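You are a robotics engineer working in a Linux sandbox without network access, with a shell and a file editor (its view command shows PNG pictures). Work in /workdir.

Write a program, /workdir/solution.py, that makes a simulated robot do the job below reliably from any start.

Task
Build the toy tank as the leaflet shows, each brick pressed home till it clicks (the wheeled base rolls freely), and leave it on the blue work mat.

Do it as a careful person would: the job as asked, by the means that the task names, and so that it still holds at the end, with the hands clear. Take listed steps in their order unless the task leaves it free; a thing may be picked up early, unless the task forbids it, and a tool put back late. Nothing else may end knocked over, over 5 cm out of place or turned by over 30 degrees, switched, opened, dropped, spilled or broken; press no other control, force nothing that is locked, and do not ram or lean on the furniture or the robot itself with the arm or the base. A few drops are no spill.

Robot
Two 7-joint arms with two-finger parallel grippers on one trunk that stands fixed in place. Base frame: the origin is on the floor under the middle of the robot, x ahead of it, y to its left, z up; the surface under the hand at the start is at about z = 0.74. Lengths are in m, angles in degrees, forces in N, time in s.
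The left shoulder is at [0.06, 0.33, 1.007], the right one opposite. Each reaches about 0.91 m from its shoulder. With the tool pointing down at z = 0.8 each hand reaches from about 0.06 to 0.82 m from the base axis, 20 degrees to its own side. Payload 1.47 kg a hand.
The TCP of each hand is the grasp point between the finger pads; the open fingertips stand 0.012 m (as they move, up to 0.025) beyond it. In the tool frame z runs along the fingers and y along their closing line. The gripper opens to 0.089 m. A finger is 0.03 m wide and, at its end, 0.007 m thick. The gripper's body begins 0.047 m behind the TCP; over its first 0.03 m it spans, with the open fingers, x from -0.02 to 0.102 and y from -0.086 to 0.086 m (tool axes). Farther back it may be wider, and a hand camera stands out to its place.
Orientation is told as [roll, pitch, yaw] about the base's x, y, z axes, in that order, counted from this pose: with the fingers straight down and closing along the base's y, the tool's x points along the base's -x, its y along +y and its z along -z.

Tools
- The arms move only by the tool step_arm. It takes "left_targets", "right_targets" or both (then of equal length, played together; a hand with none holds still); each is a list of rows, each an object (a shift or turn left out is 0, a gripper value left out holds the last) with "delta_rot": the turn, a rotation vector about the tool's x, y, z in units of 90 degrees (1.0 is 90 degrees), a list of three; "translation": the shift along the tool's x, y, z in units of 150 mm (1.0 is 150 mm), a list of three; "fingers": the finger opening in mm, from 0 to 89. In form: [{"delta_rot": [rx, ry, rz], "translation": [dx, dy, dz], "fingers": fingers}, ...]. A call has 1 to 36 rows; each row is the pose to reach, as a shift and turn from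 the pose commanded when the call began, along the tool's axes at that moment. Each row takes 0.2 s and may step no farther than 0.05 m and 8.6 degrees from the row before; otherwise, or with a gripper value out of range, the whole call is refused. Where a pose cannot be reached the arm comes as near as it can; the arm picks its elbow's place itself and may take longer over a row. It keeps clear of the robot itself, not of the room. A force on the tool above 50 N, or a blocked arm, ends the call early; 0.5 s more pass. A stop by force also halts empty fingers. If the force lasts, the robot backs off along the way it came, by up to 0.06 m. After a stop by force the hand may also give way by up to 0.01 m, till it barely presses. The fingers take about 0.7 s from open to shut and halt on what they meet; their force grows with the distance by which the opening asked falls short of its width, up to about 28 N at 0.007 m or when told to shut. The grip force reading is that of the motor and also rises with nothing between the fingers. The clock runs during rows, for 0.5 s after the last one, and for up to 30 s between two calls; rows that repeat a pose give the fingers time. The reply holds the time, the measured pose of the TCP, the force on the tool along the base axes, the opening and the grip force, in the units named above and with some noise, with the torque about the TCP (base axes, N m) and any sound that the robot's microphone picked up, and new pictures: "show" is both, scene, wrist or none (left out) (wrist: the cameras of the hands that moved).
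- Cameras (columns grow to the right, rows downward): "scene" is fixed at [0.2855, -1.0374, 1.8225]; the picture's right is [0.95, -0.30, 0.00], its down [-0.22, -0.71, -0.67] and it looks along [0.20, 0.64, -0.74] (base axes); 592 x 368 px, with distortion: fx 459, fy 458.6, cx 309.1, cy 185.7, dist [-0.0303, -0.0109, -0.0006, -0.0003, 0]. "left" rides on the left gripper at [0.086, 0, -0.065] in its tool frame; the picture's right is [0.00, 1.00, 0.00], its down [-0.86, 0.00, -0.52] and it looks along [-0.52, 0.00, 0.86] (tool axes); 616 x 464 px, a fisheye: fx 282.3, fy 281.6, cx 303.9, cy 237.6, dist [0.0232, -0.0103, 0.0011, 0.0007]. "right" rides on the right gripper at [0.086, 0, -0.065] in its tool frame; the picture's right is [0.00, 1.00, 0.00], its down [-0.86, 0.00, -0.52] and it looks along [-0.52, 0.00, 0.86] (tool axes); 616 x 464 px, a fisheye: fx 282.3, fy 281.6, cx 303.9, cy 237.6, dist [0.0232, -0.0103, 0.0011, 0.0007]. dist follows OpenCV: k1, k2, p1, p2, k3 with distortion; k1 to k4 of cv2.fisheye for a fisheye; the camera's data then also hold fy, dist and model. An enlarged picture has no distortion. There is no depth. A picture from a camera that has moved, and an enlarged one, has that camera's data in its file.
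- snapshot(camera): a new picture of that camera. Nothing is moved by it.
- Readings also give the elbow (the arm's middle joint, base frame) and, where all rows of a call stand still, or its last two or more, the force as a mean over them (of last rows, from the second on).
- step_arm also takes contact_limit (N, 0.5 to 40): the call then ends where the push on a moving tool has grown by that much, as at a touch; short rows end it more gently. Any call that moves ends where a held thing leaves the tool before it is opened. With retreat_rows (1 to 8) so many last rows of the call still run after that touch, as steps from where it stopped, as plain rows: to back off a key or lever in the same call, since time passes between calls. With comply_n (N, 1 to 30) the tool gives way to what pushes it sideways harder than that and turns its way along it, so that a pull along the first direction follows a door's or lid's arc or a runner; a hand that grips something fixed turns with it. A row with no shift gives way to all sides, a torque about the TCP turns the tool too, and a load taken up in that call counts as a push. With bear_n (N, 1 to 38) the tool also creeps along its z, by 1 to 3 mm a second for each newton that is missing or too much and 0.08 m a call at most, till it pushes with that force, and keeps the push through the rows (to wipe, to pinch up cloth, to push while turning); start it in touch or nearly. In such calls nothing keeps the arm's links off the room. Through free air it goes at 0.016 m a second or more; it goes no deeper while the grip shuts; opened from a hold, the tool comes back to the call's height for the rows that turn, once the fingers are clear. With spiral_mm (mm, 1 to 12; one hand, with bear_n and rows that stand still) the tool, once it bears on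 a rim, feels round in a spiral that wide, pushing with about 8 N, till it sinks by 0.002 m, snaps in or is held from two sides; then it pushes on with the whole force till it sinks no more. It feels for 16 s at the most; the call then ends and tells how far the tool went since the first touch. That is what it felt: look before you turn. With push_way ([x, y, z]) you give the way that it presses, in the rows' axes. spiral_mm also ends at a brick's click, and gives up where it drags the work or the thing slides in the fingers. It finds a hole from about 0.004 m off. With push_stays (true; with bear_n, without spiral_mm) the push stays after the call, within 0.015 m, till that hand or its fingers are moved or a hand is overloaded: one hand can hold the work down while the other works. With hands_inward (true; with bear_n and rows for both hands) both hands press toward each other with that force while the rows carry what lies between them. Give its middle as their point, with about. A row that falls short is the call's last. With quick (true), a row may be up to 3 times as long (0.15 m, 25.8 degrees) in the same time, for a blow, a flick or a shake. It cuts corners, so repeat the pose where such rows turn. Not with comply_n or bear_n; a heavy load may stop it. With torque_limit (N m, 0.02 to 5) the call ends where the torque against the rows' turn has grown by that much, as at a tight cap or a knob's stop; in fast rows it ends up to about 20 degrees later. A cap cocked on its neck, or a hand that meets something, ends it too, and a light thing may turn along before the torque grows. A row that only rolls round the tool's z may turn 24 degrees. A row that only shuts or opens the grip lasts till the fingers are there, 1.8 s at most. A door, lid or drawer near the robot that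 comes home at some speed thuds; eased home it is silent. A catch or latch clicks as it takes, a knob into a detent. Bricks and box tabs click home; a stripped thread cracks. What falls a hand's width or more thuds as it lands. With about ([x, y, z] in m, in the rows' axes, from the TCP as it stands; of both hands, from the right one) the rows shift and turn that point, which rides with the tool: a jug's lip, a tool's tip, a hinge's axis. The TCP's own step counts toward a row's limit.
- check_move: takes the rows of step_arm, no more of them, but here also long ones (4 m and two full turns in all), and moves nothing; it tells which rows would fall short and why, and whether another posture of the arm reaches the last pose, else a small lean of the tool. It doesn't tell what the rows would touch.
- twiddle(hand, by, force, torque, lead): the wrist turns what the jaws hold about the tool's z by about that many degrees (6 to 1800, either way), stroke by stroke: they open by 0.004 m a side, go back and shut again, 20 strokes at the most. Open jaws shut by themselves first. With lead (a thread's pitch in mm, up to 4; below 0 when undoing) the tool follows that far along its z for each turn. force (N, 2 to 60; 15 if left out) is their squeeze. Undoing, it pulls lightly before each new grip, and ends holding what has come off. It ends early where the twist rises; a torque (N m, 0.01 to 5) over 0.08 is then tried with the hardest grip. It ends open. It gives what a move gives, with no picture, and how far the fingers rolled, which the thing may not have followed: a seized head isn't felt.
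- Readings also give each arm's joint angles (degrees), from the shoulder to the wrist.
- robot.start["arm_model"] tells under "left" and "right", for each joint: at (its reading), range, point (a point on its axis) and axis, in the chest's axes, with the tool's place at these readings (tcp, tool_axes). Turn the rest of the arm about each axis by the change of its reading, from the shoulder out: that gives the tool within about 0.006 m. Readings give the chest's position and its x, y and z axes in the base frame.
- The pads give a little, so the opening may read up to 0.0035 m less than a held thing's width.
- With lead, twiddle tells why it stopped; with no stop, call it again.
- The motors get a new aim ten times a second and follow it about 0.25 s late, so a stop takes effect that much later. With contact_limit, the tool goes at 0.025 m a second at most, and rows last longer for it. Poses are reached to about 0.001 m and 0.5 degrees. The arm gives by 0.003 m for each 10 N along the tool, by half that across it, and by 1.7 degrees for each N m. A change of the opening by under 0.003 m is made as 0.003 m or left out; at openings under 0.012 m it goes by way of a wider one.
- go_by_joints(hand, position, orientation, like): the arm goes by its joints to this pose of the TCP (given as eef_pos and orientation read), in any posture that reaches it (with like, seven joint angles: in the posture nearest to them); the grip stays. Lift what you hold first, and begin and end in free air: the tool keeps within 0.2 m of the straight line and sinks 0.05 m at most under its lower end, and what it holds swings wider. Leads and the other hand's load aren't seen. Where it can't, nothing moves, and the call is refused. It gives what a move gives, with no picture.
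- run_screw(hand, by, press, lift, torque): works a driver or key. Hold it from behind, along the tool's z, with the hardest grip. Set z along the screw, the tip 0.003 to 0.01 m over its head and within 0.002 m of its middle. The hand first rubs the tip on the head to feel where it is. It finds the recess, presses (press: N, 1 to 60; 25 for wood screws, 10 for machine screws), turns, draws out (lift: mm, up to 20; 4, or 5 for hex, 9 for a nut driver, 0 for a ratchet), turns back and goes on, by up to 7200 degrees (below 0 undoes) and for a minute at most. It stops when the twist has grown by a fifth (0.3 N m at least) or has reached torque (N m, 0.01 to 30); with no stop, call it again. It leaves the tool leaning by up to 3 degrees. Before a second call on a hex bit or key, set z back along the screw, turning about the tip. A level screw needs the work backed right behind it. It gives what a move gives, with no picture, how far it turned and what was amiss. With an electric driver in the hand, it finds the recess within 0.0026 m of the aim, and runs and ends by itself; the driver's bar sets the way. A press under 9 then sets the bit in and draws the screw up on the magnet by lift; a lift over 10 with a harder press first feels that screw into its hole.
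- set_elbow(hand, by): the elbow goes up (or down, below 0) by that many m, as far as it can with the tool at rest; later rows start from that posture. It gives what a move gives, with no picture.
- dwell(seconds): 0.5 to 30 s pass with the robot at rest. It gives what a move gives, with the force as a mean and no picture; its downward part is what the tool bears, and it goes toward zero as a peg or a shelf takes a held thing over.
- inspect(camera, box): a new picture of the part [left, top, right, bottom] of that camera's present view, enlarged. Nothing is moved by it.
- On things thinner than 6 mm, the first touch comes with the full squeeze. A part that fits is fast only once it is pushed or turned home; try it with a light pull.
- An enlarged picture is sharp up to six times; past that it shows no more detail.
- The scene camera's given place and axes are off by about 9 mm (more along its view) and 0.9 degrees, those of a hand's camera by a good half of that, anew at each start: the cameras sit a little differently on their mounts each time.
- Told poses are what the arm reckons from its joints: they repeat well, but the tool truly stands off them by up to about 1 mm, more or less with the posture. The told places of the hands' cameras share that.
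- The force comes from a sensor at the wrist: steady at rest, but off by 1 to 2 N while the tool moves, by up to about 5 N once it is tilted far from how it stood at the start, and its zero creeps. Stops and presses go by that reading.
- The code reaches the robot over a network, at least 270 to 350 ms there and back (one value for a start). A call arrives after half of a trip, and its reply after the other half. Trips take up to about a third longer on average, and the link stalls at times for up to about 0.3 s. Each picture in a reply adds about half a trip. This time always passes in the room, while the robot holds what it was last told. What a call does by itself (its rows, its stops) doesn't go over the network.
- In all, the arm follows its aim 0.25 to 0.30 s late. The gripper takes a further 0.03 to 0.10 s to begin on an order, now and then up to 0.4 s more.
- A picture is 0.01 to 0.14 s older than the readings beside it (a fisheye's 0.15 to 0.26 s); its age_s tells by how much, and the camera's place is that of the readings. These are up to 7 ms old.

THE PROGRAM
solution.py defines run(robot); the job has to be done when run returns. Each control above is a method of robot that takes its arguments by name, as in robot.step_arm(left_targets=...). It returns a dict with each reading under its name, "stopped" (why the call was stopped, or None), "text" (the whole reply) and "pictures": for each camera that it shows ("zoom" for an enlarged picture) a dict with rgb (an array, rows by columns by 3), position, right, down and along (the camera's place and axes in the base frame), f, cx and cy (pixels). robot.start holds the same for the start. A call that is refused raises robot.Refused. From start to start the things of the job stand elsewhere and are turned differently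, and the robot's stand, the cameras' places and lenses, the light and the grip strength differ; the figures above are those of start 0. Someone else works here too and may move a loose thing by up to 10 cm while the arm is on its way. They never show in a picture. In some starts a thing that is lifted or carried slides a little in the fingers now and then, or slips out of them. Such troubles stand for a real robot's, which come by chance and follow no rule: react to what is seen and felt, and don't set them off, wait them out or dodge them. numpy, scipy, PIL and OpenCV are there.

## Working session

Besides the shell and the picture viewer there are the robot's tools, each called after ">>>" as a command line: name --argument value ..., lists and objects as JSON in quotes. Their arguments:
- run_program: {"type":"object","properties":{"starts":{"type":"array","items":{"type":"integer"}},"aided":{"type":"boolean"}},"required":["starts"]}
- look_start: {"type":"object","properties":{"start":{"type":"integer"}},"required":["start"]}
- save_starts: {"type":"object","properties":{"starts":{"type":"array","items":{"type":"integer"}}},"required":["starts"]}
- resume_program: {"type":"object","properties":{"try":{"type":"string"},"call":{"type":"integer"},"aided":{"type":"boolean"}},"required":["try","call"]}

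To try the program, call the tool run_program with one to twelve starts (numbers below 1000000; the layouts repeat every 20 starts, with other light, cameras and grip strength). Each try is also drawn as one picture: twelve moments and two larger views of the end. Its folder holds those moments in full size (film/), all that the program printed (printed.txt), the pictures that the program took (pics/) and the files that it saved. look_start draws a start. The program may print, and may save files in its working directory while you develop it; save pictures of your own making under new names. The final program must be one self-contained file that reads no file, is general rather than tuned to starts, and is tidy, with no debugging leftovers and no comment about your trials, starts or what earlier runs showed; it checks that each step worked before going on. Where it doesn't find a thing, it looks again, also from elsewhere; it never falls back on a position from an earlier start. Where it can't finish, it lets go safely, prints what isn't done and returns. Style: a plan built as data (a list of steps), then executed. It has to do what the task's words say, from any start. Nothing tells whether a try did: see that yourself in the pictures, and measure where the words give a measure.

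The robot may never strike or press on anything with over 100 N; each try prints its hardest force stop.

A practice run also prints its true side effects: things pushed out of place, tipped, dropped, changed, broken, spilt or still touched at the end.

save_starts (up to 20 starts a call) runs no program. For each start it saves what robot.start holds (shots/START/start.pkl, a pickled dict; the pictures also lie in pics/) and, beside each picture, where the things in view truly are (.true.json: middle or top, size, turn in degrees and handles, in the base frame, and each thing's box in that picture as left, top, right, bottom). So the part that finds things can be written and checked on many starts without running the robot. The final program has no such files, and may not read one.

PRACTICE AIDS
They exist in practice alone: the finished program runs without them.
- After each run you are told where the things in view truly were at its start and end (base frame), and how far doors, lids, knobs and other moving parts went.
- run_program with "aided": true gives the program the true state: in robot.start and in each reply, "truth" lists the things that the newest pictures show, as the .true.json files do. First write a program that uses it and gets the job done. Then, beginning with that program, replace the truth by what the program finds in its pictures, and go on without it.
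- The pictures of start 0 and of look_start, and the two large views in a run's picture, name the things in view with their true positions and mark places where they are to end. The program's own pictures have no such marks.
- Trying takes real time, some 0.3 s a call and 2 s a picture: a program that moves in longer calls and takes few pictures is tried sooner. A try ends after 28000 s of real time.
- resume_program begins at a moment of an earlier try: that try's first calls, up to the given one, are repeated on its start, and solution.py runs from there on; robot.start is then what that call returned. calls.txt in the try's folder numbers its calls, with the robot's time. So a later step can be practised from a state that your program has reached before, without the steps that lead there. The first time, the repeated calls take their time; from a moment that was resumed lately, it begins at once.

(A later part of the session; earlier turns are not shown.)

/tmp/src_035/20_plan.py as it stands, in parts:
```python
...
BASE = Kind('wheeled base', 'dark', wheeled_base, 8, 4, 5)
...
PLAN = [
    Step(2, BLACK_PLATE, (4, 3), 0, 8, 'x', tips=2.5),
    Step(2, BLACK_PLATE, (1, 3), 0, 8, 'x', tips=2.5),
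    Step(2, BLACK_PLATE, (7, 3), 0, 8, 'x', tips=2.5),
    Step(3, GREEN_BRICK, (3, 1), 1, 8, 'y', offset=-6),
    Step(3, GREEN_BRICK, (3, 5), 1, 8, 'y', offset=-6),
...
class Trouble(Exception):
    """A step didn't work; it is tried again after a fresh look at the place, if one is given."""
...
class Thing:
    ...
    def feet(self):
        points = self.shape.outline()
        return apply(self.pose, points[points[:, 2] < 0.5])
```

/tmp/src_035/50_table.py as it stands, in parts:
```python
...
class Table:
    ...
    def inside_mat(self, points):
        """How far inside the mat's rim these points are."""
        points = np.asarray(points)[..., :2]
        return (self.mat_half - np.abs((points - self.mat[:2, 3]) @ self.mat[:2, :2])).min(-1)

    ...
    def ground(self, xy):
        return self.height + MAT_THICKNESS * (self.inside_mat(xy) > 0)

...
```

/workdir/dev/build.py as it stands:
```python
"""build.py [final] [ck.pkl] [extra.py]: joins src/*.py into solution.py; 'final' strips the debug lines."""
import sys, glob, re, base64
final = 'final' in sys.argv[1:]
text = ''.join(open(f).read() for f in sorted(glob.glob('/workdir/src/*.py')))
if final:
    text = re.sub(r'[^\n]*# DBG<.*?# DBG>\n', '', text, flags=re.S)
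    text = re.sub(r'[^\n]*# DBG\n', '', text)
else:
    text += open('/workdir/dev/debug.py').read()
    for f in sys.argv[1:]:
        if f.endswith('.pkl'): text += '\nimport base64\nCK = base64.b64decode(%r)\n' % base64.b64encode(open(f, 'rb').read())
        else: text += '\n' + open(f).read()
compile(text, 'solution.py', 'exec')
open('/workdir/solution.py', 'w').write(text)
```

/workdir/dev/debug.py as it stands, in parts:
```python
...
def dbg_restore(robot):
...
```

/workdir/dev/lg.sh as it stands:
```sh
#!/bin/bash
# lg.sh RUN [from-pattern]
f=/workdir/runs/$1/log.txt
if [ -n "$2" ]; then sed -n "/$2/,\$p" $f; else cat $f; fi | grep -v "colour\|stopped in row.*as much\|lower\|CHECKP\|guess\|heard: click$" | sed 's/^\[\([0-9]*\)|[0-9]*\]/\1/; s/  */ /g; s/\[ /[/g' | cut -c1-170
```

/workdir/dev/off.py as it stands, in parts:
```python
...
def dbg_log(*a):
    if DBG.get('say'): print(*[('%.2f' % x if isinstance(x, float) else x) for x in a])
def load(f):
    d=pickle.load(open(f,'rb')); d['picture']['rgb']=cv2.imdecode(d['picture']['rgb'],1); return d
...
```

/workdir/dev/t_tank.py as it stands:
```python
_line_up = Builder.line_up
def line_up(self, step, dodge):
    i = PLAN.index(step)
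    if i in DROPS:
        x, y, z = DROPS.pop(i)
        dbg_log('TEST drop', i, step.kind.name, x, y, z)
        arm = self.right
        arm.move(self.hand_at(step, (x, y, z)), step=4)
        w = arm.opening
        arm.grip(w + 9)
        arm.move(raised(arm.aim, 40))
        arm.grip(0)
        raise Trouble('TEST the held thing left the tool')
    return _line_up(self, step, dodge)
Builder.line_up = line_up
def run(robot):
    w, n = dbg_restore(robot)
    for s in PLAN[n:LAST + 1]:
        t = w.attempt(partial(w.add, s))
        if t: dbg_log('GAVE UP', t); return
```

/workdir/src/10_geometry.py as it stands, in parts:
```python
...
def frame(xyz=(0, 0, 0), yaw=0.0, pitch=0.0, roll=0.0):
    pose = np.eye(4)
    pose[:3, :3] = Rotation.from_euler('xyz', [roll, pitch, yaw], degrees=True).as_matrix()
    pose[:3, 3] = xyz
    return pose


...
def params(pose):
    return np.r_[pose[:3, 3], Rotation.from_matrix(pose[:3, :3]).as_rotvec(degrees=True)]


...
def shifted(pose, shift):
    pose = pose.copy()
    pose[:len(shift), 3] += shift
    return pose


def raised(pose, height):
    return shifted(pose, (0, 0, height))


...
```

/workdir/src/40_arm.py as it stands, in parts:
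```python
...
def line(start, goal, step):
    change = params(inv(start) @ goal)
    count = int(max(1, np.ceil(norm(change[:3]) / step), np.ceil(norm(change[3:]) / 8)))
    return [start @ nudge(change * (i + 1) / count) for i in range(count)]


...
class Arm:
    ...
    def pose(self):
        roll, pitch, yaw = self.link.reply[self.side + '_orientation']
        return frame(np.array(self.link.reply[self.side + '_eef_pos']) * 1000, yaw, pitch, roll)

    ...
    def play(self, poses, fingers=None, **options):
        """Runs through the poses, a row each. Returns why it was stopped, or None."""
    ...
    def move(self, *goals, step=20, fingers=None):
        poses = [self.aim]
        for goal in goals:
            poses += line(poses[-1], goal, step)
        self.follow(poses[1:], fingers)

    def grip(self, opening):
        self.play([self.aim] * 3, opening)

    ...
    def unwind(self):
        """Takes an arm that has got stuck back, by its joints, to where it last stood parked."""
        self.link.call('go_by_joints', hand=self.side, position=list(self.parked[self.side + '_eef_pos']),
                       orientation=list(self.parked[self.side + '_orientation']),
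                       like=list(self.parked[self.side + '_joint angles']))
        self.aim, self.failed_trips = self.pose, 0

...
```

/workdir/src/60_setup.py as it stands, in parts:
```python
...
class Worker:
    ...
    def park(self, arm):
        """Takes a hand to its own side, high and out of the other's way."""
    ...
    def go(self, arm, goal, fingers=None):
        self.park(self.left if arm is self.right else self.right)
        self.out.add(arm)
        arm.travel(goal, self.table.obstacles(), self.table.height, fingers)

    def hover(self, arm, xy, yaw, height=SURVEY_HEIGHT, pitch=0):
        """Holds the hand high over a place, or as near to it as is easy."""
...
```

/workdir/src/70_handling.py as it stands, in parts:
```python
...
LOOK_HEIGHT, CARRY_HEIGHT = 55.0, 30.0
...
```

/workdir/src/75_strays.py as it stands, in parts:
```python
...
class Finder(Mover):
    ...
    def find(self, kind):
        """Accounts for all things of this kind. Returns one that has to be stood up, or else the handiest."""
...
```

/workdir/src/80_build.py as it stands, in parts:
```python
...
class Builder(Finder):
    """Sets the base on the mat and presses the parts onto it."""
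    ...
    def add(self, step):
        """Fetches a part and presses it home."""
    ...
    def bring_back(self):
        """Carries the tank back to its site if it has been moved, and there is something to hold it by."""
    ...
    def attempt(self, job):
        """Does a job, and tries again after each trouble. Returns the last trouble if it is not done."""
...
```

```bash
cd /workdir; dev/lg.sh 042_start31 | grep "STEP\|TEST drop\|TROUBLE\|hunt\|stand up\|regrip\|pull\|GAVE\|LOST\|fetch\|shift\|ERROR\|thud" | head -70
```

```text
223 STEP 0 black 2x6 plate
223 shift right black 2x6 plate [367.56 -116.47] x 0 0
248 fetch black 2x6 plate [332.24 -129.65] 180 47.60 7.80
264 TEST drop 0 black 2x6 plate 0 0 8
272 TROUBLE TEST the held thing left the tool
274 LOST black 2x6 plate [479.5 -199.5 849.1] after 14.80 [147.1 -70.3 82. ] to tank 0.71
288 hunt 7 black 2x6 plate [410.63 -337.38] 0 None None
328 hunt 9 black 2x6 plate [479.5 -199.5] 0 [479.06 -194.7 781.82] [0. 0. 1.]
328 stand up right black 2x6 plate 31.60 4.67 pick [479.15 -194.78 804.82 -0.27 0.34 -163.39] put [0. 0. 26.21 0. 0. 0. ] up [0. 0. 1.] at [332.29 -157.73]
385 STEP 0 black 2x6 plate
385 fetch black 2x6 plate [332.92 -157.74] 180 47.60 7.71
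449 STEP 1 black 2x6 plate
449 fetch black 2x6 plate [533.47 -407.5 ] 180 47.60 7.77
468 TEST drop 1 black 2x6 plate 12 20 31
476 TROUBLE TEST the held thing left the tool
478 LOST black 2x6 plate [488.6 -159.4 872.1] after 15.70 [-45.5 249.2 105.1] to tank 41.29
493 hunt 24 black 2x6 plate [534.96 -159.27] 0 [489.97 -162.51 781.8 ] [0. -0. 1.]
493 stand up left black 2x6 plate 31.60 0.11 pick [535.42 -147.62 804.81 0.01 -0. 18.14] put [47.83 0. 26.21 0. 0. 0. ] up [0. 0. 1.] at [346.29 -143.73]
567 STEP 1 black 2x6 plate
567 fetch black 2x6 plate [345.88 -144.31] 0 47.60 7.70
634 STEP 2 black 2x6 plate
634 fetch black 2x6 plate [543.41 16.62] 0 47.60 7.86
702 STEP 3 green 2x6 brick
702 fetch green 2x6 brick [508.1 191.31] 0 47.60 7.58
724 TEST drop 3 green 2x6 brick 0 0 10
733 TROUBLE TEST the held thing left the tool
735 LOST green 2x6 brick [517.4 -213.8 860.4] after 18.70 [4.7 -407.9 90.3] to tank 38.57
752 hunt 43 green 2x6 brick [517.4 -213.8] 0 [516.07 -208.24 794.19] [0. -0.02 1. ]
752 regrip [-0.11 -0.3 4.11 -1.12 -0.21 -0.03]
795 pull 0.14 [0.28 -2.49 0.13 0.07 0.15 -0.03] 0.88
797 STEP 3 green 2x6 brick
825 STEP 4 green 2x6 brick
825 shift left green 2x6 brick [599.14 202.14] y 0 0
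859 fetch green 2x6 brick [543.01 10.23] 0 47.60 7.41
886 TEST drop 4 green 2x6 brick 10 -25 55
896 TROUBLE TEST the held thing left the tool
898 LOST green 2x6 brick [479.4 -214.2 905.6] after 19.70 [-64.9 -229.8 135. ] to tank 13.96
915 hunt 54 green 2x6 brick [409.36 -338.27] 0 None None
956 hunt 56 green 2x6 brick [479.4 -214.2] 0 [479.19 -210.35 794.68] [-0. -0. 1.]
956 stand up right green 2x6 brick 31.60 1.54 pick [462.77 -148.13 815.48 -13.21 -17.35 -74.43] put [-64.25 0. 30.72 0. -20. 0. ] up [0. 0. 1.] at [346.29 -157.73]
1014 STEP 4 green 2x6 brick
1014 fetch green 2x6 brick [345.82 -159.11] 0 47.60 5.26
1062 STEP 5 green slope
1062 fetch green slope [448.4 72.48] 180 79.60 7.46
1087 TEST drop 5 green slope 3 0 31
1095 TROUBLE TEST the held thing left the tool
1096 LOST green slope [468.2 -151.2 876.6] after 15.10 [20.3 -225.2 111.2] to tank 53.08
1112 hunt 70 green slope [468.2 -151.2] 0 [468. -151.19 794.7 ] [-0.02 -0. 1. ]
1112 stand up right green slope 63.60 8.96 pick [467.88 -150.92 811.17 -0.51 -0.96 -73.37] put [0. 0. 26.07 0. 0. 0. ] up [0. 0. 1.] at [346.29 -157.73]
1172 STEP 5 green slope
1172 fetch green slope [347.56 -156.16] 180 79.60 6.97
```

```bash
cd /workdir; cat > /tmp/tests.py <<'EOF'
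DROPS = {6: (0, 0, 9), 8: (0, 0, 31), 9: (0, 0, 8), 11: (-3, 0, 31), 12: (-3, 0, 20), 13: (0, 0, 31), 14: (0, -3, 25), 16: (0, 0, 31), 18: (0, 0, 31)}
LAST = 18
EOF
python dev/build.py runs/035_start31/ck353.pkl dev/t_tank.py /tmp/tests.py
```

```text
(no output)
```

>>> resume_program --try "035_start31" --call 353

```text
start 31: the program ran to its end; ended at 2524 s after 736 calls; force stops 0; side effects: none; picture: runs/043_start31/film.png
truly, at the start (base frame, m): blue work mat top [0.5, -0.2, 0.742], turned -90.0 degrees; dark grey wheeled base middle [0.564, -0.53, 0.758], turned -167.0 degrees; black two-by-six building plate middle [0.545, 0.016, 0.745], turned 56.0 degrees; black two-by-six building plate middle [0.368, -0.116, 0.747], turned 6.0 degrees; black two-by-six building plate middle [0.534, -0.409, 0.745], turned 137.0 degrees; green two-by-six brick middle [0.6, 0.202, 0.752], turned 79.0 degrees; green two-by-six brick middle [0.509, 0.191, 0.752], turned -149.0 degrees; yellow round brick middle [0.449, -0.052, 0.752], turned -163.0 degrees; yellow round brick middle [0.306, -0.648, 0.752], turned 117.0 degrees; green two-by-four sloped brick middle [0.449, 0.072, 0.752], turned 108.0 degrees; beige two-by-four building plate middle [0.37, -0.588, 0.745], turned 42.0 degrees; grey round brick middle [0.33, -0.275, 0.752], turned 164.0 degrees; light green two-by-four sloped brick middle [0.526, -0.672, 0.752], turned 45.0 degrees; light green two-by-four brick middle [0.454, 0.32, 0.752], turned 143.0 degrees; brown round brick middle [0.443, -0.675, 0.752], turned -173.0 degrees; dark grey one-by-eight brick middle [0.321, -0.446, 0.752], turned 68.0 degrees
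truly, at the end (base frame, m): dark grey wheeled base middle [0.492, -0.2, 0.76], turned -73.0 degrees; black two-by-six building plate middle [0.506, -0.246, 0.779], turned 17.0 degrees; black two-by-six building plate middle [0.478, -0.154, 0.779], turned -163.0 degrees; green two-by-six brick middle [0.518, -0.175, 0.792], turned 107.0 degrees; green two-by-six brick middle [0.457, -0.194, 0.792], turned -73.0 degrees; yellow round brick middle [0.547, -0.241, 0.792], turned 154.0 degrees; yellow round brick middle [0.47, -0.265, 0.792], turned 8.0 degrees; green two-by-four sloped brick middle [0.506, -0.246, 0.792], turned -73.0 degrees; beige two-by-four building plate middle [0.478, -0.154, 0.805], turned 17.0 degrees; grey round brick middle [0.496, -0.24, 0.811], turned 171.0 degrees; light green two-by-four sloped brick middle [0.497, -0.215, 0.811], turned -73.0 degrees; light green two-by-four brick middle [0.487, -0.185, 0.811], turned -163.0 degrees; brown round brick middle [0.478, -0.154, 0.818], turned 107.0 degrees; dark grey one-by-eight brick middle [0.494, -0.233, 0.831], turned 107.0 degrees; light green one-by-three brick middle [0.497, -0.19, 0.831], turned -73.0 degrees; black round brick middle [0.462, -0.184, 0.85], turned 154.0 degrees
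```

```bash
cd /workdir; dev/lg.sh 043_start31 | grep "STEP\|TEST drop\|TROUBLE\|hunt\|stand up\|regrip\|pull\|GAVE\|shift\|ERROR\|thud" | grep -v "TROUBLE TEST" | head -70
```

```text
637 STEP 6 yellow round brick
658 TEST drop 6 yellow round brick 0 0 9
684 hunt 7 yellow round brick [466.68 -292.26] 0 [464.53 -280.35 750.8 ] [-1. -0. -0.03]
684 stand up right yellow round brick 15.60 -0.38 pick [468.88 -293.69 772.12 20.21 -14.67 106.62] put [19. 0. 27.85 0. 60. 0. ] up [-0.17 -0. 0.98] at [486.8 -355.31]
745 STEP 6 yellow round brick
789 pull -0.06 [0.71 0.08 -0.15 -0.12 0. 0.25] 0.91
812 STEP 7 yellow round brick
851 STEP 8 grey round brick
868 TEST drop 8 grey round brick 0 0 31
891 hunt 24 grey round brick [482.7 -225.8] 0 [482.74 -225.97 811.89] [0.05 0.03 1. ]
891 regrip [0.59 0.53 2.41 0.06 -3.39 -62.36]
922 pull 5.83 [4.61 -0.46 3.2 -0.08 -3.96 -0.45] 0.90
930 STEP 8 grey round brick
978 STEP 9 beige 2x4 plate
1000 TEST drop 9 beige 2x4 plate 0 0 8
1025 hunt 36 beige 2x4 plate [463.2 -141.5] 0 [463.27 -141.76 807.13] [0. 0.01 1. ]
1025 regrip [0.11 0.52 4.1 -0.13 -0.39 -179.96]
1068 pull -0.00 [0.33 0.01 0.08 -0.03 -0.1 0.2 ] 0.92
1070 STEP 9 beige 2x4 plate
1100 STEP 10 light green slope
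1150 STEP 11 light green 2x4 brick
1150 shift left light green 2x4 brick [452.87 320.38] x 0 0
1208 TEST drop 11 light green 2x4 brick -3 0 31
1232 hunt 50 light green 2x4 brick [480.6 -178.4] 0 [481.79 -180.97 814.96] [0.07 0. 1. ]
1232 regrip [-0.62 1.5 5.5 5.95 -0.22 179.78]
1277 pull -0.11 [0.25 0.2 -0.06 0.01 -0.18 0.02] 0.92
1280 STEP 11 light green 2x4 brick
1326 STEP 12 brown round brick
1352 TEST drop 12 brown round brick -3 0 20
1377 hunt 62 brown round brick [461.58 -123.13] 0 [460.78 -117.61 756.82] [-0. -0. -1.]
1377 stand up right brown round brick 31.56 -23.77 pick [452.91 -105.34 775.49 -13.6 -24.61 -55.94] put [18.67 -0. 30.38 0. 63. 0. ] up [0.5 -0.87 -0. ] at [570.81 -307.3
1455 hunt 68 brown round brick [571.9 -309.04] 0 [571.49 -298.45 758.48] [-0.97 0.26 -0. ]
1455 stand up right brown round brick 31.55 3.38 pick [571.22 -293.5 774.98 -0.02 -0.02 -87.19] put [11.82 -0.02 28.73 0. 60. 0. ] up [-0.48 0.13 0.87] at [514.52 -358.52
1518 STEP 12 brown round brick
1564 STEP 13 dark grey 1x8 brick
1593 TEST drop 13 dark grey 1x8 brick 0 0 31
1618 hunt 82 dark grey 1x8 brick [426.95 -264.89] 0 None None
1658 hunt 84 dark grey 1x8 brick [487.01 -302.98] 0 [485.19 -257.39 809.12] [-0.59 0.77 -0.23]
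1658 stand up right dark grey 1x8 brick 23.45 -24.53 pick [495.41 -280.99 817.49 43.85 -41.16 118.98] put [22.68 2.12 78.37 -0. 80. -0. ] up [1. 0. 0.] at [574.69 -297.52
1738 hunt 89 dark grey 1x8 brick [583.86 -292.64] 0 [584.24 -300.09 806.6 ] [-1. -0. -0.]
1738 stand up right dark grey 1x8 brick 15.60 2.36 pick [600.64 -300.27 868.62 41.99 -0.22 174.19] put [62.06 0. 25.88 0. 63. -0. ] up [-0. 0. 1.] at [500.29 -409.73]
1801 STEP 13 dark grey 1x8 brick
1855 pull 0.18 [0.11 -0.06 0.13 -0.02 -0.08 0. ] 0.91
1882 STEP 14 black round brick
1901 TEST drop 14 black round brick 0 -3 25
1906 reply right heard: thud
1926 hunt 106 black round brick [445.8 -184.6] 0 None None
1951 hunt 108 black round brick [445.8 -184.6] 60 None None
2036 hunt 136 black round brick [412.08 -364.61] 0 None None
2061 hunt 138 black round brick [293.87 -251.91] 0 [293.95 -250.28 748.54] [-1. 0. -0.02]
2061 stand up right black round brick 15.60 -0.39 pick [306.7 -244.49 769.88 -28.9 -6.26 -153.17] put [19. -0. 27.85 0. 60. 0. ] up [-0.17 0. 0.98] at [486.98 -354.22]
2114 STEP 14 black round brick
2154 STEP 15 light green 1x3 brick
2201 STEP 16 green 2x3 plate
2221 TEST drop 16 green 2x3 plate 0 0 31
2249 hunt 154 green 2x3 plate [409.24 -337.33] 0 None None
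2289 hunt 156 green 2x3 plate [490. -196.] 0 [488.05 -189.57 845.59] [0.02 0.01 1. ]
2289 regrip [0.02 0.45 4.07 1.79 0.88 179.83]
2334 pull -0.10 [-0.31 0.09 -0.08 -0.11 -0.11 0.12] 0.88
2337 STEP 16 green 2x3 plate
2365 STEP 17 black round brick
2405 STEP 18 beige round plate
2425 TEST drop 18 beige round plate 0 0 31
2452 hunt 168 beige round plate [491.9 -201.4] 0 [491.21 -198.56 850.28] [-0.03 0.01 1. ]
2452 regrip [0.2 0.66 2.38 -0.52 1.52 90.28]
2497 pull 5.80 [0.66 0.73 5.81 -0.48 -0.11 -0.01] 0.88
2505 STEP 18 beige round plate
```

```bash
cd /workdir; cat > dev/t_moved.py <<'EOF'
def displace(w, x, y, yaw):
    table = w.table
    w.tank = w.find(w.tank.kind)
    old, site = w.tank.pose.copy(), table.site.pose.copy()
    new = old @ frame((x, y, 0), yaw)
    new[2, 3] = table.ground(new[:2, 3])
    table.site.pose = new
    on_mat, w.on_mat = w.on_mat, lambda: False
    try:
        w.bring_back()
    finally:
        del w.on_mat
        table.site.pose = site
    dbg_log('TEST moved', params(inv(old) @ w.tank.pose), 'inside', table.inside_mat(w.tank.feet()).min())
    w.tank.pose = old
def run(robot):
    w, n = dbg_restore(robot)
    for i in range(n, LAST + 1):
        if i in MOVES:
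            t = w.attempt(lambda: displace(w, *MOVES[i]))
            if t: dbg_log('TEST FAILED', t); return
        t = w.attempt(partial(w.add, PLAN[i]) if i < len(PLAN) else w.finish)
        if t: dbg_log('GAVE UP', t); return
EOF
cat > /tmp/tests.py <<'EOF'
MOVES = {0: (20, 60, 20), 2: (-85, 10, -10), 4: (30, -70, 15), 6: (80, 20, 0)}
LAST = 6
EOF
python dev/build.py runs/035_start31/ck143.pkl dev/t_moved.py /tmp/tests.py
```

```text
(no output)
```

>>> resume_program --try "035_start31" --call 143

```text
start 31: the program ran to its end; ended at 1018 s after 366 calls; force stops 0; side effects: none; picture: runs/044_start31/film.png
truly, at the start (base frame, m): blue work mat top [0.5, -0.2, 0.742], turned -90.0 degrees; dark grey wheeled base middle [0.564, -0.53, 0.758], turned -167.0 degrees; black two-by-six building plate middle [0.545, 0.016, 0.745], turned 56.0 degrees; black two-by-six building plate middle [0.368, -0.116, 0.747], turned 6.0 degrees; black two-by-six building plate middle [0.534, -0.409, 0.745], turned 137.0 degrees; green two-by-six brick middle [0.6, 0.202, 0.752], turned 79.0 degrees; green two-by-six brick middle [0.509, 0.191, 0.752], turned -149.0 degrees; yellow round brick middle [0.449, -0.052, 0.752], turned -163.0 degrees; yellow round brick middle [0.306, -0.648, 0.752], turned 117.0 degrees; green two-by-four sloped brick middle [0.449, 0.072, 0.752], turned 108.0 degrees; beige two-by-four building plate middle [0.37, -0.588, 0.745], turned 42.0 degrees; grey round brick middle [0.33, -0.275, 0.752], turned 164.0 degrees; light green two-by-four sloped brick middle [0.526, -0.672, 0.752], turned 45.0 degrees; light green two-by-four brick middle [0.454, 0.32, 0.752], turned 143.0 degrees; brown round brick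 middle [0.443, -0.675, 0.752], turned -173.0 degrees; dark grey one-by-eight brick middle [0.321, -0.446, 0.752], turned 68.0 degrees
truly, at the end (base frame, m): blue work mat top [0.5, -0.2, 0.742], turned -90.0 degrees; dark grey wheeled base middle [0.481, -0.204, 0.76], turned -73.0 degrees; black two-by-six building plate middle [0.467, -0.158, 0.779], turned 17.0 degrees; black two-by-six building plate middle [0.495, -0.25, 0.779], turned 17.0 degrees; black two-by-six building plate middle [0.481, -0.204, 0.779], turned -163.0 degrees; green two-by-six brick middle [0.455, -0.228, 0.792], turned -73.0 degrees; green two-by-six brick middle [0.516, -0.21, 0.792], turned 107.0 degrees; yellow round brick middle [0.529, -0.046, 0.752], turned -163.0 degrees; yellow round brick middle [0.503, -0.139, 0.792], turned -136.0 degrees; green two-by-four sloped brick middle [0.467, -0.158, 0.792], turned 107.0 degrees; beige two-by-four building plate middle [0.37, -0.588, 0.745], turned 42.0 degrees; grey round brick middle [0.33, -0.275, 0.752], turned 164.0 degrees; light green two-by-four sloped brick middle [0.526, -0.672, 0.752], turned 45.0 degrees; light green two-by-four brick middle [0.454, 0.32, 0.752], turned 143.0 degrees; brown round brick middle [0.443, -0.675, 0.752], turned -173.0 degrees; dark grey one-by-eight brick middle [0.321, -0.446, 0.752], turned 68.0 degrees
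```

```bash
cd /workdir; dev/lg.sh 044_start31 | grep "STEP\|TEST \|TROUBLE\|hunt\|stand up\|regrip\|pull\|GAVE\|shift\|ERROR\|thud\|bring\|roll" | head -70
```

```text
223 bring back [20. 60. 0. 0. 0. 20.] [-24. 0. 47.08 0. 0. 0. ] 63.60
249 TEST moved [20.87 60.02 0. 0. 0. 20. ] inside 7.90
249 STEP 0 black 2x6 plate
249 shift right black 2x6 plate [367.56 -116.47] x 0 0
289 TROUBLE the tank is not where it was
308 STEP 0 black 2x6 plate
308 bring back [39.11 50.08 0.24 0.56 0.04 160.1 ] [-24. 0. 47.08 0. 0. 0. ] 63.60
380 pull 4.46 [0.39 1.2 4.46 0.42 0.07 0.08] 0.90
407 STEP 1 black 2x6 plate
477 TEST moved [0. 0. 0. 0. 0. 0.] inside 39.96
477 STEP 2 black 2x6 plate
522 pull 3.87 [0.39 0.31 3.79 0.24 -0.1 0.02] 0.91
553 STEP 3 green 2x6 brick
598 roll back [-2.76 8.64]
603 bring back [30. -70. 0. 0. 0. 15.] [-22. -32. 69.61 0. 0. 0. ] 31.60
635 TEST moved [30.11 -70.27 0. 0. 0. 15.06] inside 14.29
635 STEP 4 green 2x6 brick
635 shift left green 2x6 brick [599.14 202.14] y 0 0
698 TROUBLE the tank is not where it was
721 STEP 4 green 2x6 brick
721 bring back [-1.1 76.76 0.05 -0.13 -0.16 -15.47] [-22. -32. 69.61 0. 0. 0. ] 31.60
797 STEP 5 green slope
848 shift right yellow round brick [448.84 -51.02] x 0 0
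873 bring back [80. 20. 0. 0. 0. -0.] [50.5 0. 64.97 0. 0. 0. ] 63.60
901 TEST moved [80.39 20.15 0. 0. 0. -0.35] inside -0.81
901 STEP 6 yellow round brick
926 TROUBLE the tank is not where it was
945 STEP 6 yellow round brick
945 bring back [-79.46 -19.54 0.51 0.23 0.1 1.32] [50.5 0. 64.97 0. 0. 0. ] 63.60
```

```bash
cd /workdir; cat > dev/t_base.py <<'EOF'
_put_down = Builder.put_down
ONCE = [0.55, 0.9]
def put_down(self, arm, pose):
    if arm.load.kind is BASE and ONCE:
        share = ONCE.pop(0)
        hand = raised(pose @ inv(arm.load.pose), CARRY_HEIGHT)
        mid = shifted(hand, (1 - share) * (arm.aim[:2, 3] - hand[:2, 3]))
        self.go(arm, raised(mid, 10))
        end = shifted(arm.aim, (0, 25))
        dbg_log('TEST drop base', arm.pose[:3, 3])
        arm.play(line(arm.aim, end, 22) + [end] * 2, 85)
        arm.move(raised(arm.aim, 30))
        arm.grip(0)
        raise Trouble('TEST the held thing left the tool')
    return _put_down(self, arm, pose)
Builder.put_down = put_down
def run(robot):
    w, n = dbg_restore(robot)
    for arm in (w.left, w.right):
        w.out.add(arm)
        w.park(arm)
        w.hover(arm, (450, 100 if arm is w.left else -100), 0, 200)
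        dbg_log('TEST unwind from', params(arm.pose), w.link.reply[arm.side + '_joint angles'])
        arm.unwind()
        dbg_log('TEST unwound', params(arm.pose), w.link.reply[arm.side + '_joint angles'], arm.parked[arm.side + '_joint angles'])
    for job in (w.set_base, partial(w.add, PLAN[0])):
        t = w.attempt(job)
        if t: dbg_log('GAVE UP', t); return
EOF
python dev/build.py runs/035_start31/ck132.pkl dev/t_base.py
```

```text
(no output)
```

>>> resume_program --try "035_start31" --call 132

```text
start 31: the program ran to its end; ended at 456 s after 124 calls; force stops 0; side effects: none; picture: runs/045_start31/film.png
truly, at the start (base frame, m): blue work mat top [0.5, -0.2, 0.742], turned -90.0 degrees; dark grey wheeled base middle [0.564, -0.53, 0.758], turned -167.0 degrees; black two-by-six building plate middle [0.545, 0.016, 0.745], turned 56.0 degrees; black two-by-six building plate middle [0.368, -0.116, 0.747], turned 6.0 degrees; black two-by-six building plate middle [0.534, -0.409, 0.745], turned 137.0 degrees; green two-by-six brick middle [0.6, 0.202, 0.752], turned 79.0 degrees; green two-by-six brick middle [0.509, 0.191, 0.752], turned -149.0 degrees; yellow round brick middle [0.449, -0.052, 0.752], turned -163.0 degrees; yellow round brick middle [0.306, -0.648, 0.752], turned 117.0 degrees; green two-by-four sloped brick middle [0.449, 0.072, 0.752], turned 108.0 degrees; beige two-by-four building plate middle [0.37, -0.588, 0.745], turned 42.0 degrees; grey round brick middle [0.33, -0.275, 0.752], turned 164.0 degrees; light green two-by-four sloped brick middle [0.526, -0.672, 0.752], turned 45.0 degrees; light green two-by-four brick middle [0.454, 0.32, 0.752], turned 143.0 degrees; brown round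 brick middle [0.443, -0.675, 0.752], turned -173.0 degrees; dark grey one-by-eight brick middle [0.321, -0.446, 0.752], turned 68.0 degrees
truly, at the end (base frame, m): blue work mat top [0.5, -0.2, 0.742], turned -90.0 degrees; dark grey wheeled base middle [0.519, -0.244, 0.76], turned -79.0 degrees; black two-by-six building plate middle [0.545, 0.016, 0.745], turned 56.0 degrees; black two-by-six building plate middle [0.519, -0.244, 0.779], turned -169.0 degrees; black two-by-six building plate middle [0.541, -0.415, 0.745], turned 136.0 degrees; green two-by-six brick middle [0.6, 0.202, 0.752], turned 79.0 degrees; green two-by-six brick middle [0.509, 0.191, 0.752], turned -149.0 degrees; yellow round brick middle [0.449, -0.052, 0.752], turned -163.0 degrees; yellow round brick middle [0.306, -0.648, 0.752], turned 117.0 degrees; green two-by-four sloped brick middle [0.449, 0.072, 0.752], turned 108.0 degrees; beige two-by-four building plate middle [0.37, -0.588, 0.745], turned 42.0 degrees; grey round brick middle [0.33, -0.275, 0.752], turned 164.0 degrees; light green two-by-four sloped brick middle [0.526, -0.672, 0.752], turned 45.0 degrees; light green two-by-four brick middle [0.454, 0.32, 0.752], turned 143.0 degrees; brown round brick middle [0.443, -0.675, 0.752], turned -173.0 degrees; dark grey one-by-eight brick middle [0.321, -0.446, 0.752], turned 68.0 degrees
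```

```bash
cd /workdir; dev/lg.sh 045_start31 | grep "STEP\|TEST \|TROUBLE\|hunt\|stand up\|regrip\|pull\|GAVE\|shift\|ERROR\|thud\|bring\|roll\|fetch\|site" | head -40
```

```text
208 TEST unwind from [450.2 100. 940.6 0. -0.3 0.2] [30.0, -1.7, 0.6, 123.5, -0.1, 58.0, -149.2]
212 TEST unwound [319.3 314.7 1000.8 0.01 0.46 176.4 ] [-7.9, -44.9, 8.4, 148.0, 6.4, 76.7, -7.0] [-7.2, -44.7, 7.9, 147.9, 6.0, 76.7, -6.6]
223 TEST unwind from [450.5 -99.5 940.7 0. 0.1 -0.2] [24.8, -1.4, 5.6, 123.0, 0.2, 58.4, -149.4]
227 TEST unwound [319.9 -544.5 1000.6 -0.11 0.46 140.4 ] [-36.5, -27.4, -2.4, 137.4, -1.5, 69.9, 1.6] [-36.5, -27.3, -2.5, 137.4, -1.3, 69.8, 1.3]
227 site [-20. 0.] -72.70 439.24 2.38
227 fetch wheeled base [564.6 -529.08] 0 79.60 6.58
256 TEST drop base [524.2 -331.9 830.3]
262 TROUBLE TEST the held thing left the tool
268 site [20. -40.] -78.84 468.22 0.79
268 fetch wheeled base [527.83 -354.48] 0 79.60 6.35
278 TROUBLE the wheeled base is not where it was
288 site [20. -40.] -78.84 468.22 0.79
288 fetch wheeled base [527.96 -355.79] 0 79.60 6.35
312 TEST drop base [525. -273.8 830.2]
317 TROUBLE TEST the held thing left the tool
327 site [20. -40.] -78.84 468.22 0.79
327 fetch wheeled base [533.25 -243.98] 0 79.60 6.29
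354 STEP 0 black 2x6 plate
363 shift right black 2x6 plate [367.56 -116.47] x 0 0
389 fetch black 2x6 plate [346.13 -128.54] 180 47.60 7.59
```

```bash
cd /workdir; dev/lg.sh 045_start31 "TEST drop" | head -24; ls runs/045_start31/*.jpg | head -20
```

```text
256 TEST drop base [524.2 -331.9 830.3]
262 TROUBLE TEST the held thing left the tool
264 LOST wheeled base [523.7 -307.1 860.1] after 12.50 [-64.2 215.8 72.4] to tank None
268 found 3 ('wheeled base', array([527.83, -354.48, 739.81]), np.float64(107.0))
268 found 3 None
268 found 4 ('beige round plate', array([410.38, -365.49, 740.08]), np.float64(-0.6))
268 found 4 None
268 site [20. -40.] -78.84 468.22 0.79
268 fetch wheeled base [527.83 -354.48] 0 79.60 6.35
278 close look wheeled base [1.52 1.41 0.32 0.04 -0.05 -0.34] 0.55
278 TROUBLE the wheeled base is not where it was
288 found 7 ('wheeled base', array([527.96, -355.79, 741.44]), np.float64(107.2))
288 found 7 None
288 found 8 ('beige round plate', array([410.19, -365.71, 740.16]), np.float64(-0.4))
288 found 8 None
288 site [20. -40.] -78.84 468.22 0.79
288 fetch wheeled base [527.96 -355.79] 0 79.60 6.35
299 close look wheeled base [1.48 0.15 1.41 0.3 -0.46 -0.19] 0.94
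308 gripped 64.00 63.60 28.20 [0.19 -0.59 0.86 0.1 -0.1 -0.32]
312 TEST drop base [525. -273.8 830.2]
317 TROUBLE TEST the held thing left the tool
319 LOST wheeled base [524.9 -249. 860.4] after 11.20 [-10. 128. 72.2] to tank None
327 found 11 ('wheeled base', array([533.25, -243.98, 742.02]), np.float64(89.0))
327 found 12 ('black 2x6 plate', array([542.06, -414.93, 740.26]), np.float64(46.5))
runs/045_start31/o004.jpg
runs/045_start31/o008.jpg
runs/045_start31/o013.jpg
runs/045_start31/o019.jpg
runs/045_start31/o020.jpg
runs/045_start31/v001_pick.jpg
runs/045_start31/v005_pick.jpg
runs/045_start31/v009_pick.jpg
runs/045_start31/v014_pick.jpg
runs/045_start31/v021_pick.jpg
runs/045_start31/v022_pick.jpg
runs/045_start31/v023_sight.jpg
runs/045_start31/v024_sight.jpg
runs/045_start31/v025_check.jpg
runs/045_start31/v026_check.jpg
```

```bash
cd /workdir; cp -r src /tmp/src_045; python dev/build.py final; wc solution.py; for f in src/*.py; do awk -v f=$f 'length>120 && !/# DBG/ {print f":"FNR": "$0}' $f; done; cat dev/ed.py
```

```text
  2239  13025 111158 solution.py
src/30_vision.py:88:                 cv2.circle(self.tensor, pixel.round().astype(int).tolist(), round(1.2 * self.scale(pose)), (0, 0, 0), -1)
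src/30_vision.py:199:         super().__init__({**picture, 'rgb': picture['rgb'][:int(picture['cy'] + 0.2 * picture['f'])]}, hand, camera, fingers)
src/40_arm.py:23:         boxes += [(-wide, wide, inner + y0, inner + y1, tip + foot), (-wide, wide, -inner - y1, -inner - y0, tip + foot)]
src/40_arm.py:133:             bend = np.arccos(np.clip((self.fore ** 2 + stretch ** 2 - self.upper ** 2) / (2 * self.fore * stretch), -1, 1))
src/40_arm.py:232:             rows = np.r_[0, np.cumsum(np.maximum(norm(steps[:, :2], axis=1) / pace, norm(steps[:, 2:], axis=1) / 8)) + share[1:] / 100]
src/40_arm.py:261:             needed = np.array([ends[0]] + [self.height_over(hand, points, floor, solids) for hand in route[1:-1]] + [ends[1]])
src/50_table.py:27:         self.strange = np.vstack([self.strange, grid(steps, steps).reshape(-1, 3) + (*thing.xy, thing.outline()[:, 2].max())])
src/50_table.py:74:         return np.vstack([walls, self.leaflet, self.strange] + [thing.outline() for thing in self.things if thing is not without])
src/50_table.py:99:             merit = cv2.blur(dark, (int(LEAFLET_WIDTH / 3), 1), borderType=cv2.BORDER_CONSTANT) - depths[4:-4, None] / 2000
src/50_table.py:112:         return [(thing.pose, thing.shape) for thing in self.things if thing is not without and norm(thing.xy - xy) < 170]
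src/50_table.py:127:             overview.bare, overview.cells(apply(thing.pose, thing.kind.footprint))[None], cv2.INTER_NEAREST).mean() < 0.45]
src/60_setup.py:35:         hand = frame((xy[0], np.clip(xy[1], self.table.low[1] + 150, self.table.high[1] - 150), self.table.height + height), yaw, pitch)
src/60_setup.py:127:             for spot in [spot for spot in self.table.strange_spots() if all(norm(spot - old) > 60 for old in visited)][:1]:
src/60_setup.py:135:     sights = [(view, rim, (), lambda x, hand=view.hand: (hand @ CAMERA @ nudge(x[:6]), corner @ frame((*x[6:8], 0), x[8])))
src/70_handling.py:44:         return [Grip(kind, 'y', side * BASE_GRIP_OFFSET, BASE_GRIP_HEIGHT, 0, pitch) for side in (-1, 1) for pitch in (0, 8, -8)]
src/70_handling.py:133:         """Shuts the fingers on a part. The pose that the hand should have is given in the room and in the part's frame."""
src/70_handling.py:174:             fine = (room > 16) & ((inside > 7).all(1) | (inside < -9).all(1)) & (feet[..., 0].min(1) > table.low[0] + 30)
src/70_handling.py:205:         others = [other for other in self.table.things if other is not thing and other.kind.model and norm(other.xy - thing.xy) < 130]
src/75_strays.py:40:     sights = [(view, thing.shape, blockers, lambda x, camera=view.camera: (camera, about(middle, x) @ back)) for view in views]
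src/75_strays.py:77:         shares = np.array([fit_loose([view], guess, blockers, (0.3, 0.3, 0.1, 0.3, 0.3, 0.3), (0.7, 0.5))[1] for view in views])
src/75_strays.py:78:         fresh, shown = np.transpose([np.hstack(view.support(guess.pose, kind.shape, np.zeros((1, 3)), blockers)) for view in views])
src/75_strays.py:82:             if any(kind.colour in [*colours_of(view, guess.pose, kind.shape, table.white, blockers), None] for view in views):
src/75_strays.py:166:             tanks = [apply(thing.pose, (x, 0, 0))[:2] for thing in table.things if not thing.kind.model for x in (-45, 45)]
src/80_build.py:33:                 if table.inside_mat(points).min() > 8 and min(clearance(hand, WIDEST, table.leaflet) for hand in hands) > 12:
src/80_build.py:86:         return self.right.closeup(0.6 * (pose @ step.slot)[:3, 3] + 0.4 * apply(pose, (0, 0, DECK_HEIGHT)) + (0, 0, 10), 80)
src/80_build.py:103:             shifts = np.array(list(product(np.arange(-sideways, sideways + 0.1, 0.75), [0], slides))) @ view.hand[:3, :3].T
src/80_build.py:104:             start = inv(view.hand) @ view.search([view.hand @ about(load.pose, (0, 0, 0, 0, pitch, 0))], load.shape, shifts, blockers)
src/80_build.py:105:             x, share = adjust([(view, load.shape, blockers, lambda x: (view.camera, view.hand @ about(start, x)))], prior)
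src/80_build.py:110:         slid = max((fit(pitch, sideways, range(-11, 7), (prior, 1, 3, 0.3, 3, twist)) for pitch in range(-9, 10, 3)), key=lambda fit: fit[0])
src/80_build.py:122:         pose = view.search([tank.pose @ frame(yaw=turn) for turn in (0, -1.5, 1.5, -3, 3)], tank.shape, shifts, blockers)
src/80_build.py:124:         pose, share = view.refine(pose, tank.shape, (9, 9, 0.25, 0.02, 0.02, 3) if level else (9, 9, 1, 1, 1, 3), blockers)
src/80_build.py:142:         aim = (inv(self.tank.pose) @ arm.aim)[:2, :2] @ dodge + (0.25 * step.ledge, 0.35 * arm.inward() @ self.tank.pose[:3, 1])
src/80_build.py:158:         for force, sway in ((FEEL_FORCE, None), (FEEL_FORCE, 2.4 * across), (0.7 * step.force, None), (step.force, None)):
src/80_build.py:222:         if norm(way) > 8 and all(others.query(tank.outline()[:, :2] + share * way)[0].min() > 4 for share in (0.3, 0.6, 1)):
src/80_build.py:374:         """Takes up the next part again if it lies at its place, and leaves it if it sticks. Tells whether it lay there."""
def sub(p,a,b,cnt=1):
    p='/workdir/src/'+p; s=open(p).read(); assert a in s,(p,a); open(p,'w').write(s.replace(a,b) if cnt==0 else s.replace(a,b,cnt))
def between(p,a,b,new):
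    p='/workdir/src/'+p; s=open(p).read(); i=s.index(a); j=s.index(b,i) if b else len(s); open(p,'w').write(s[:i]+new+s[j:])
```

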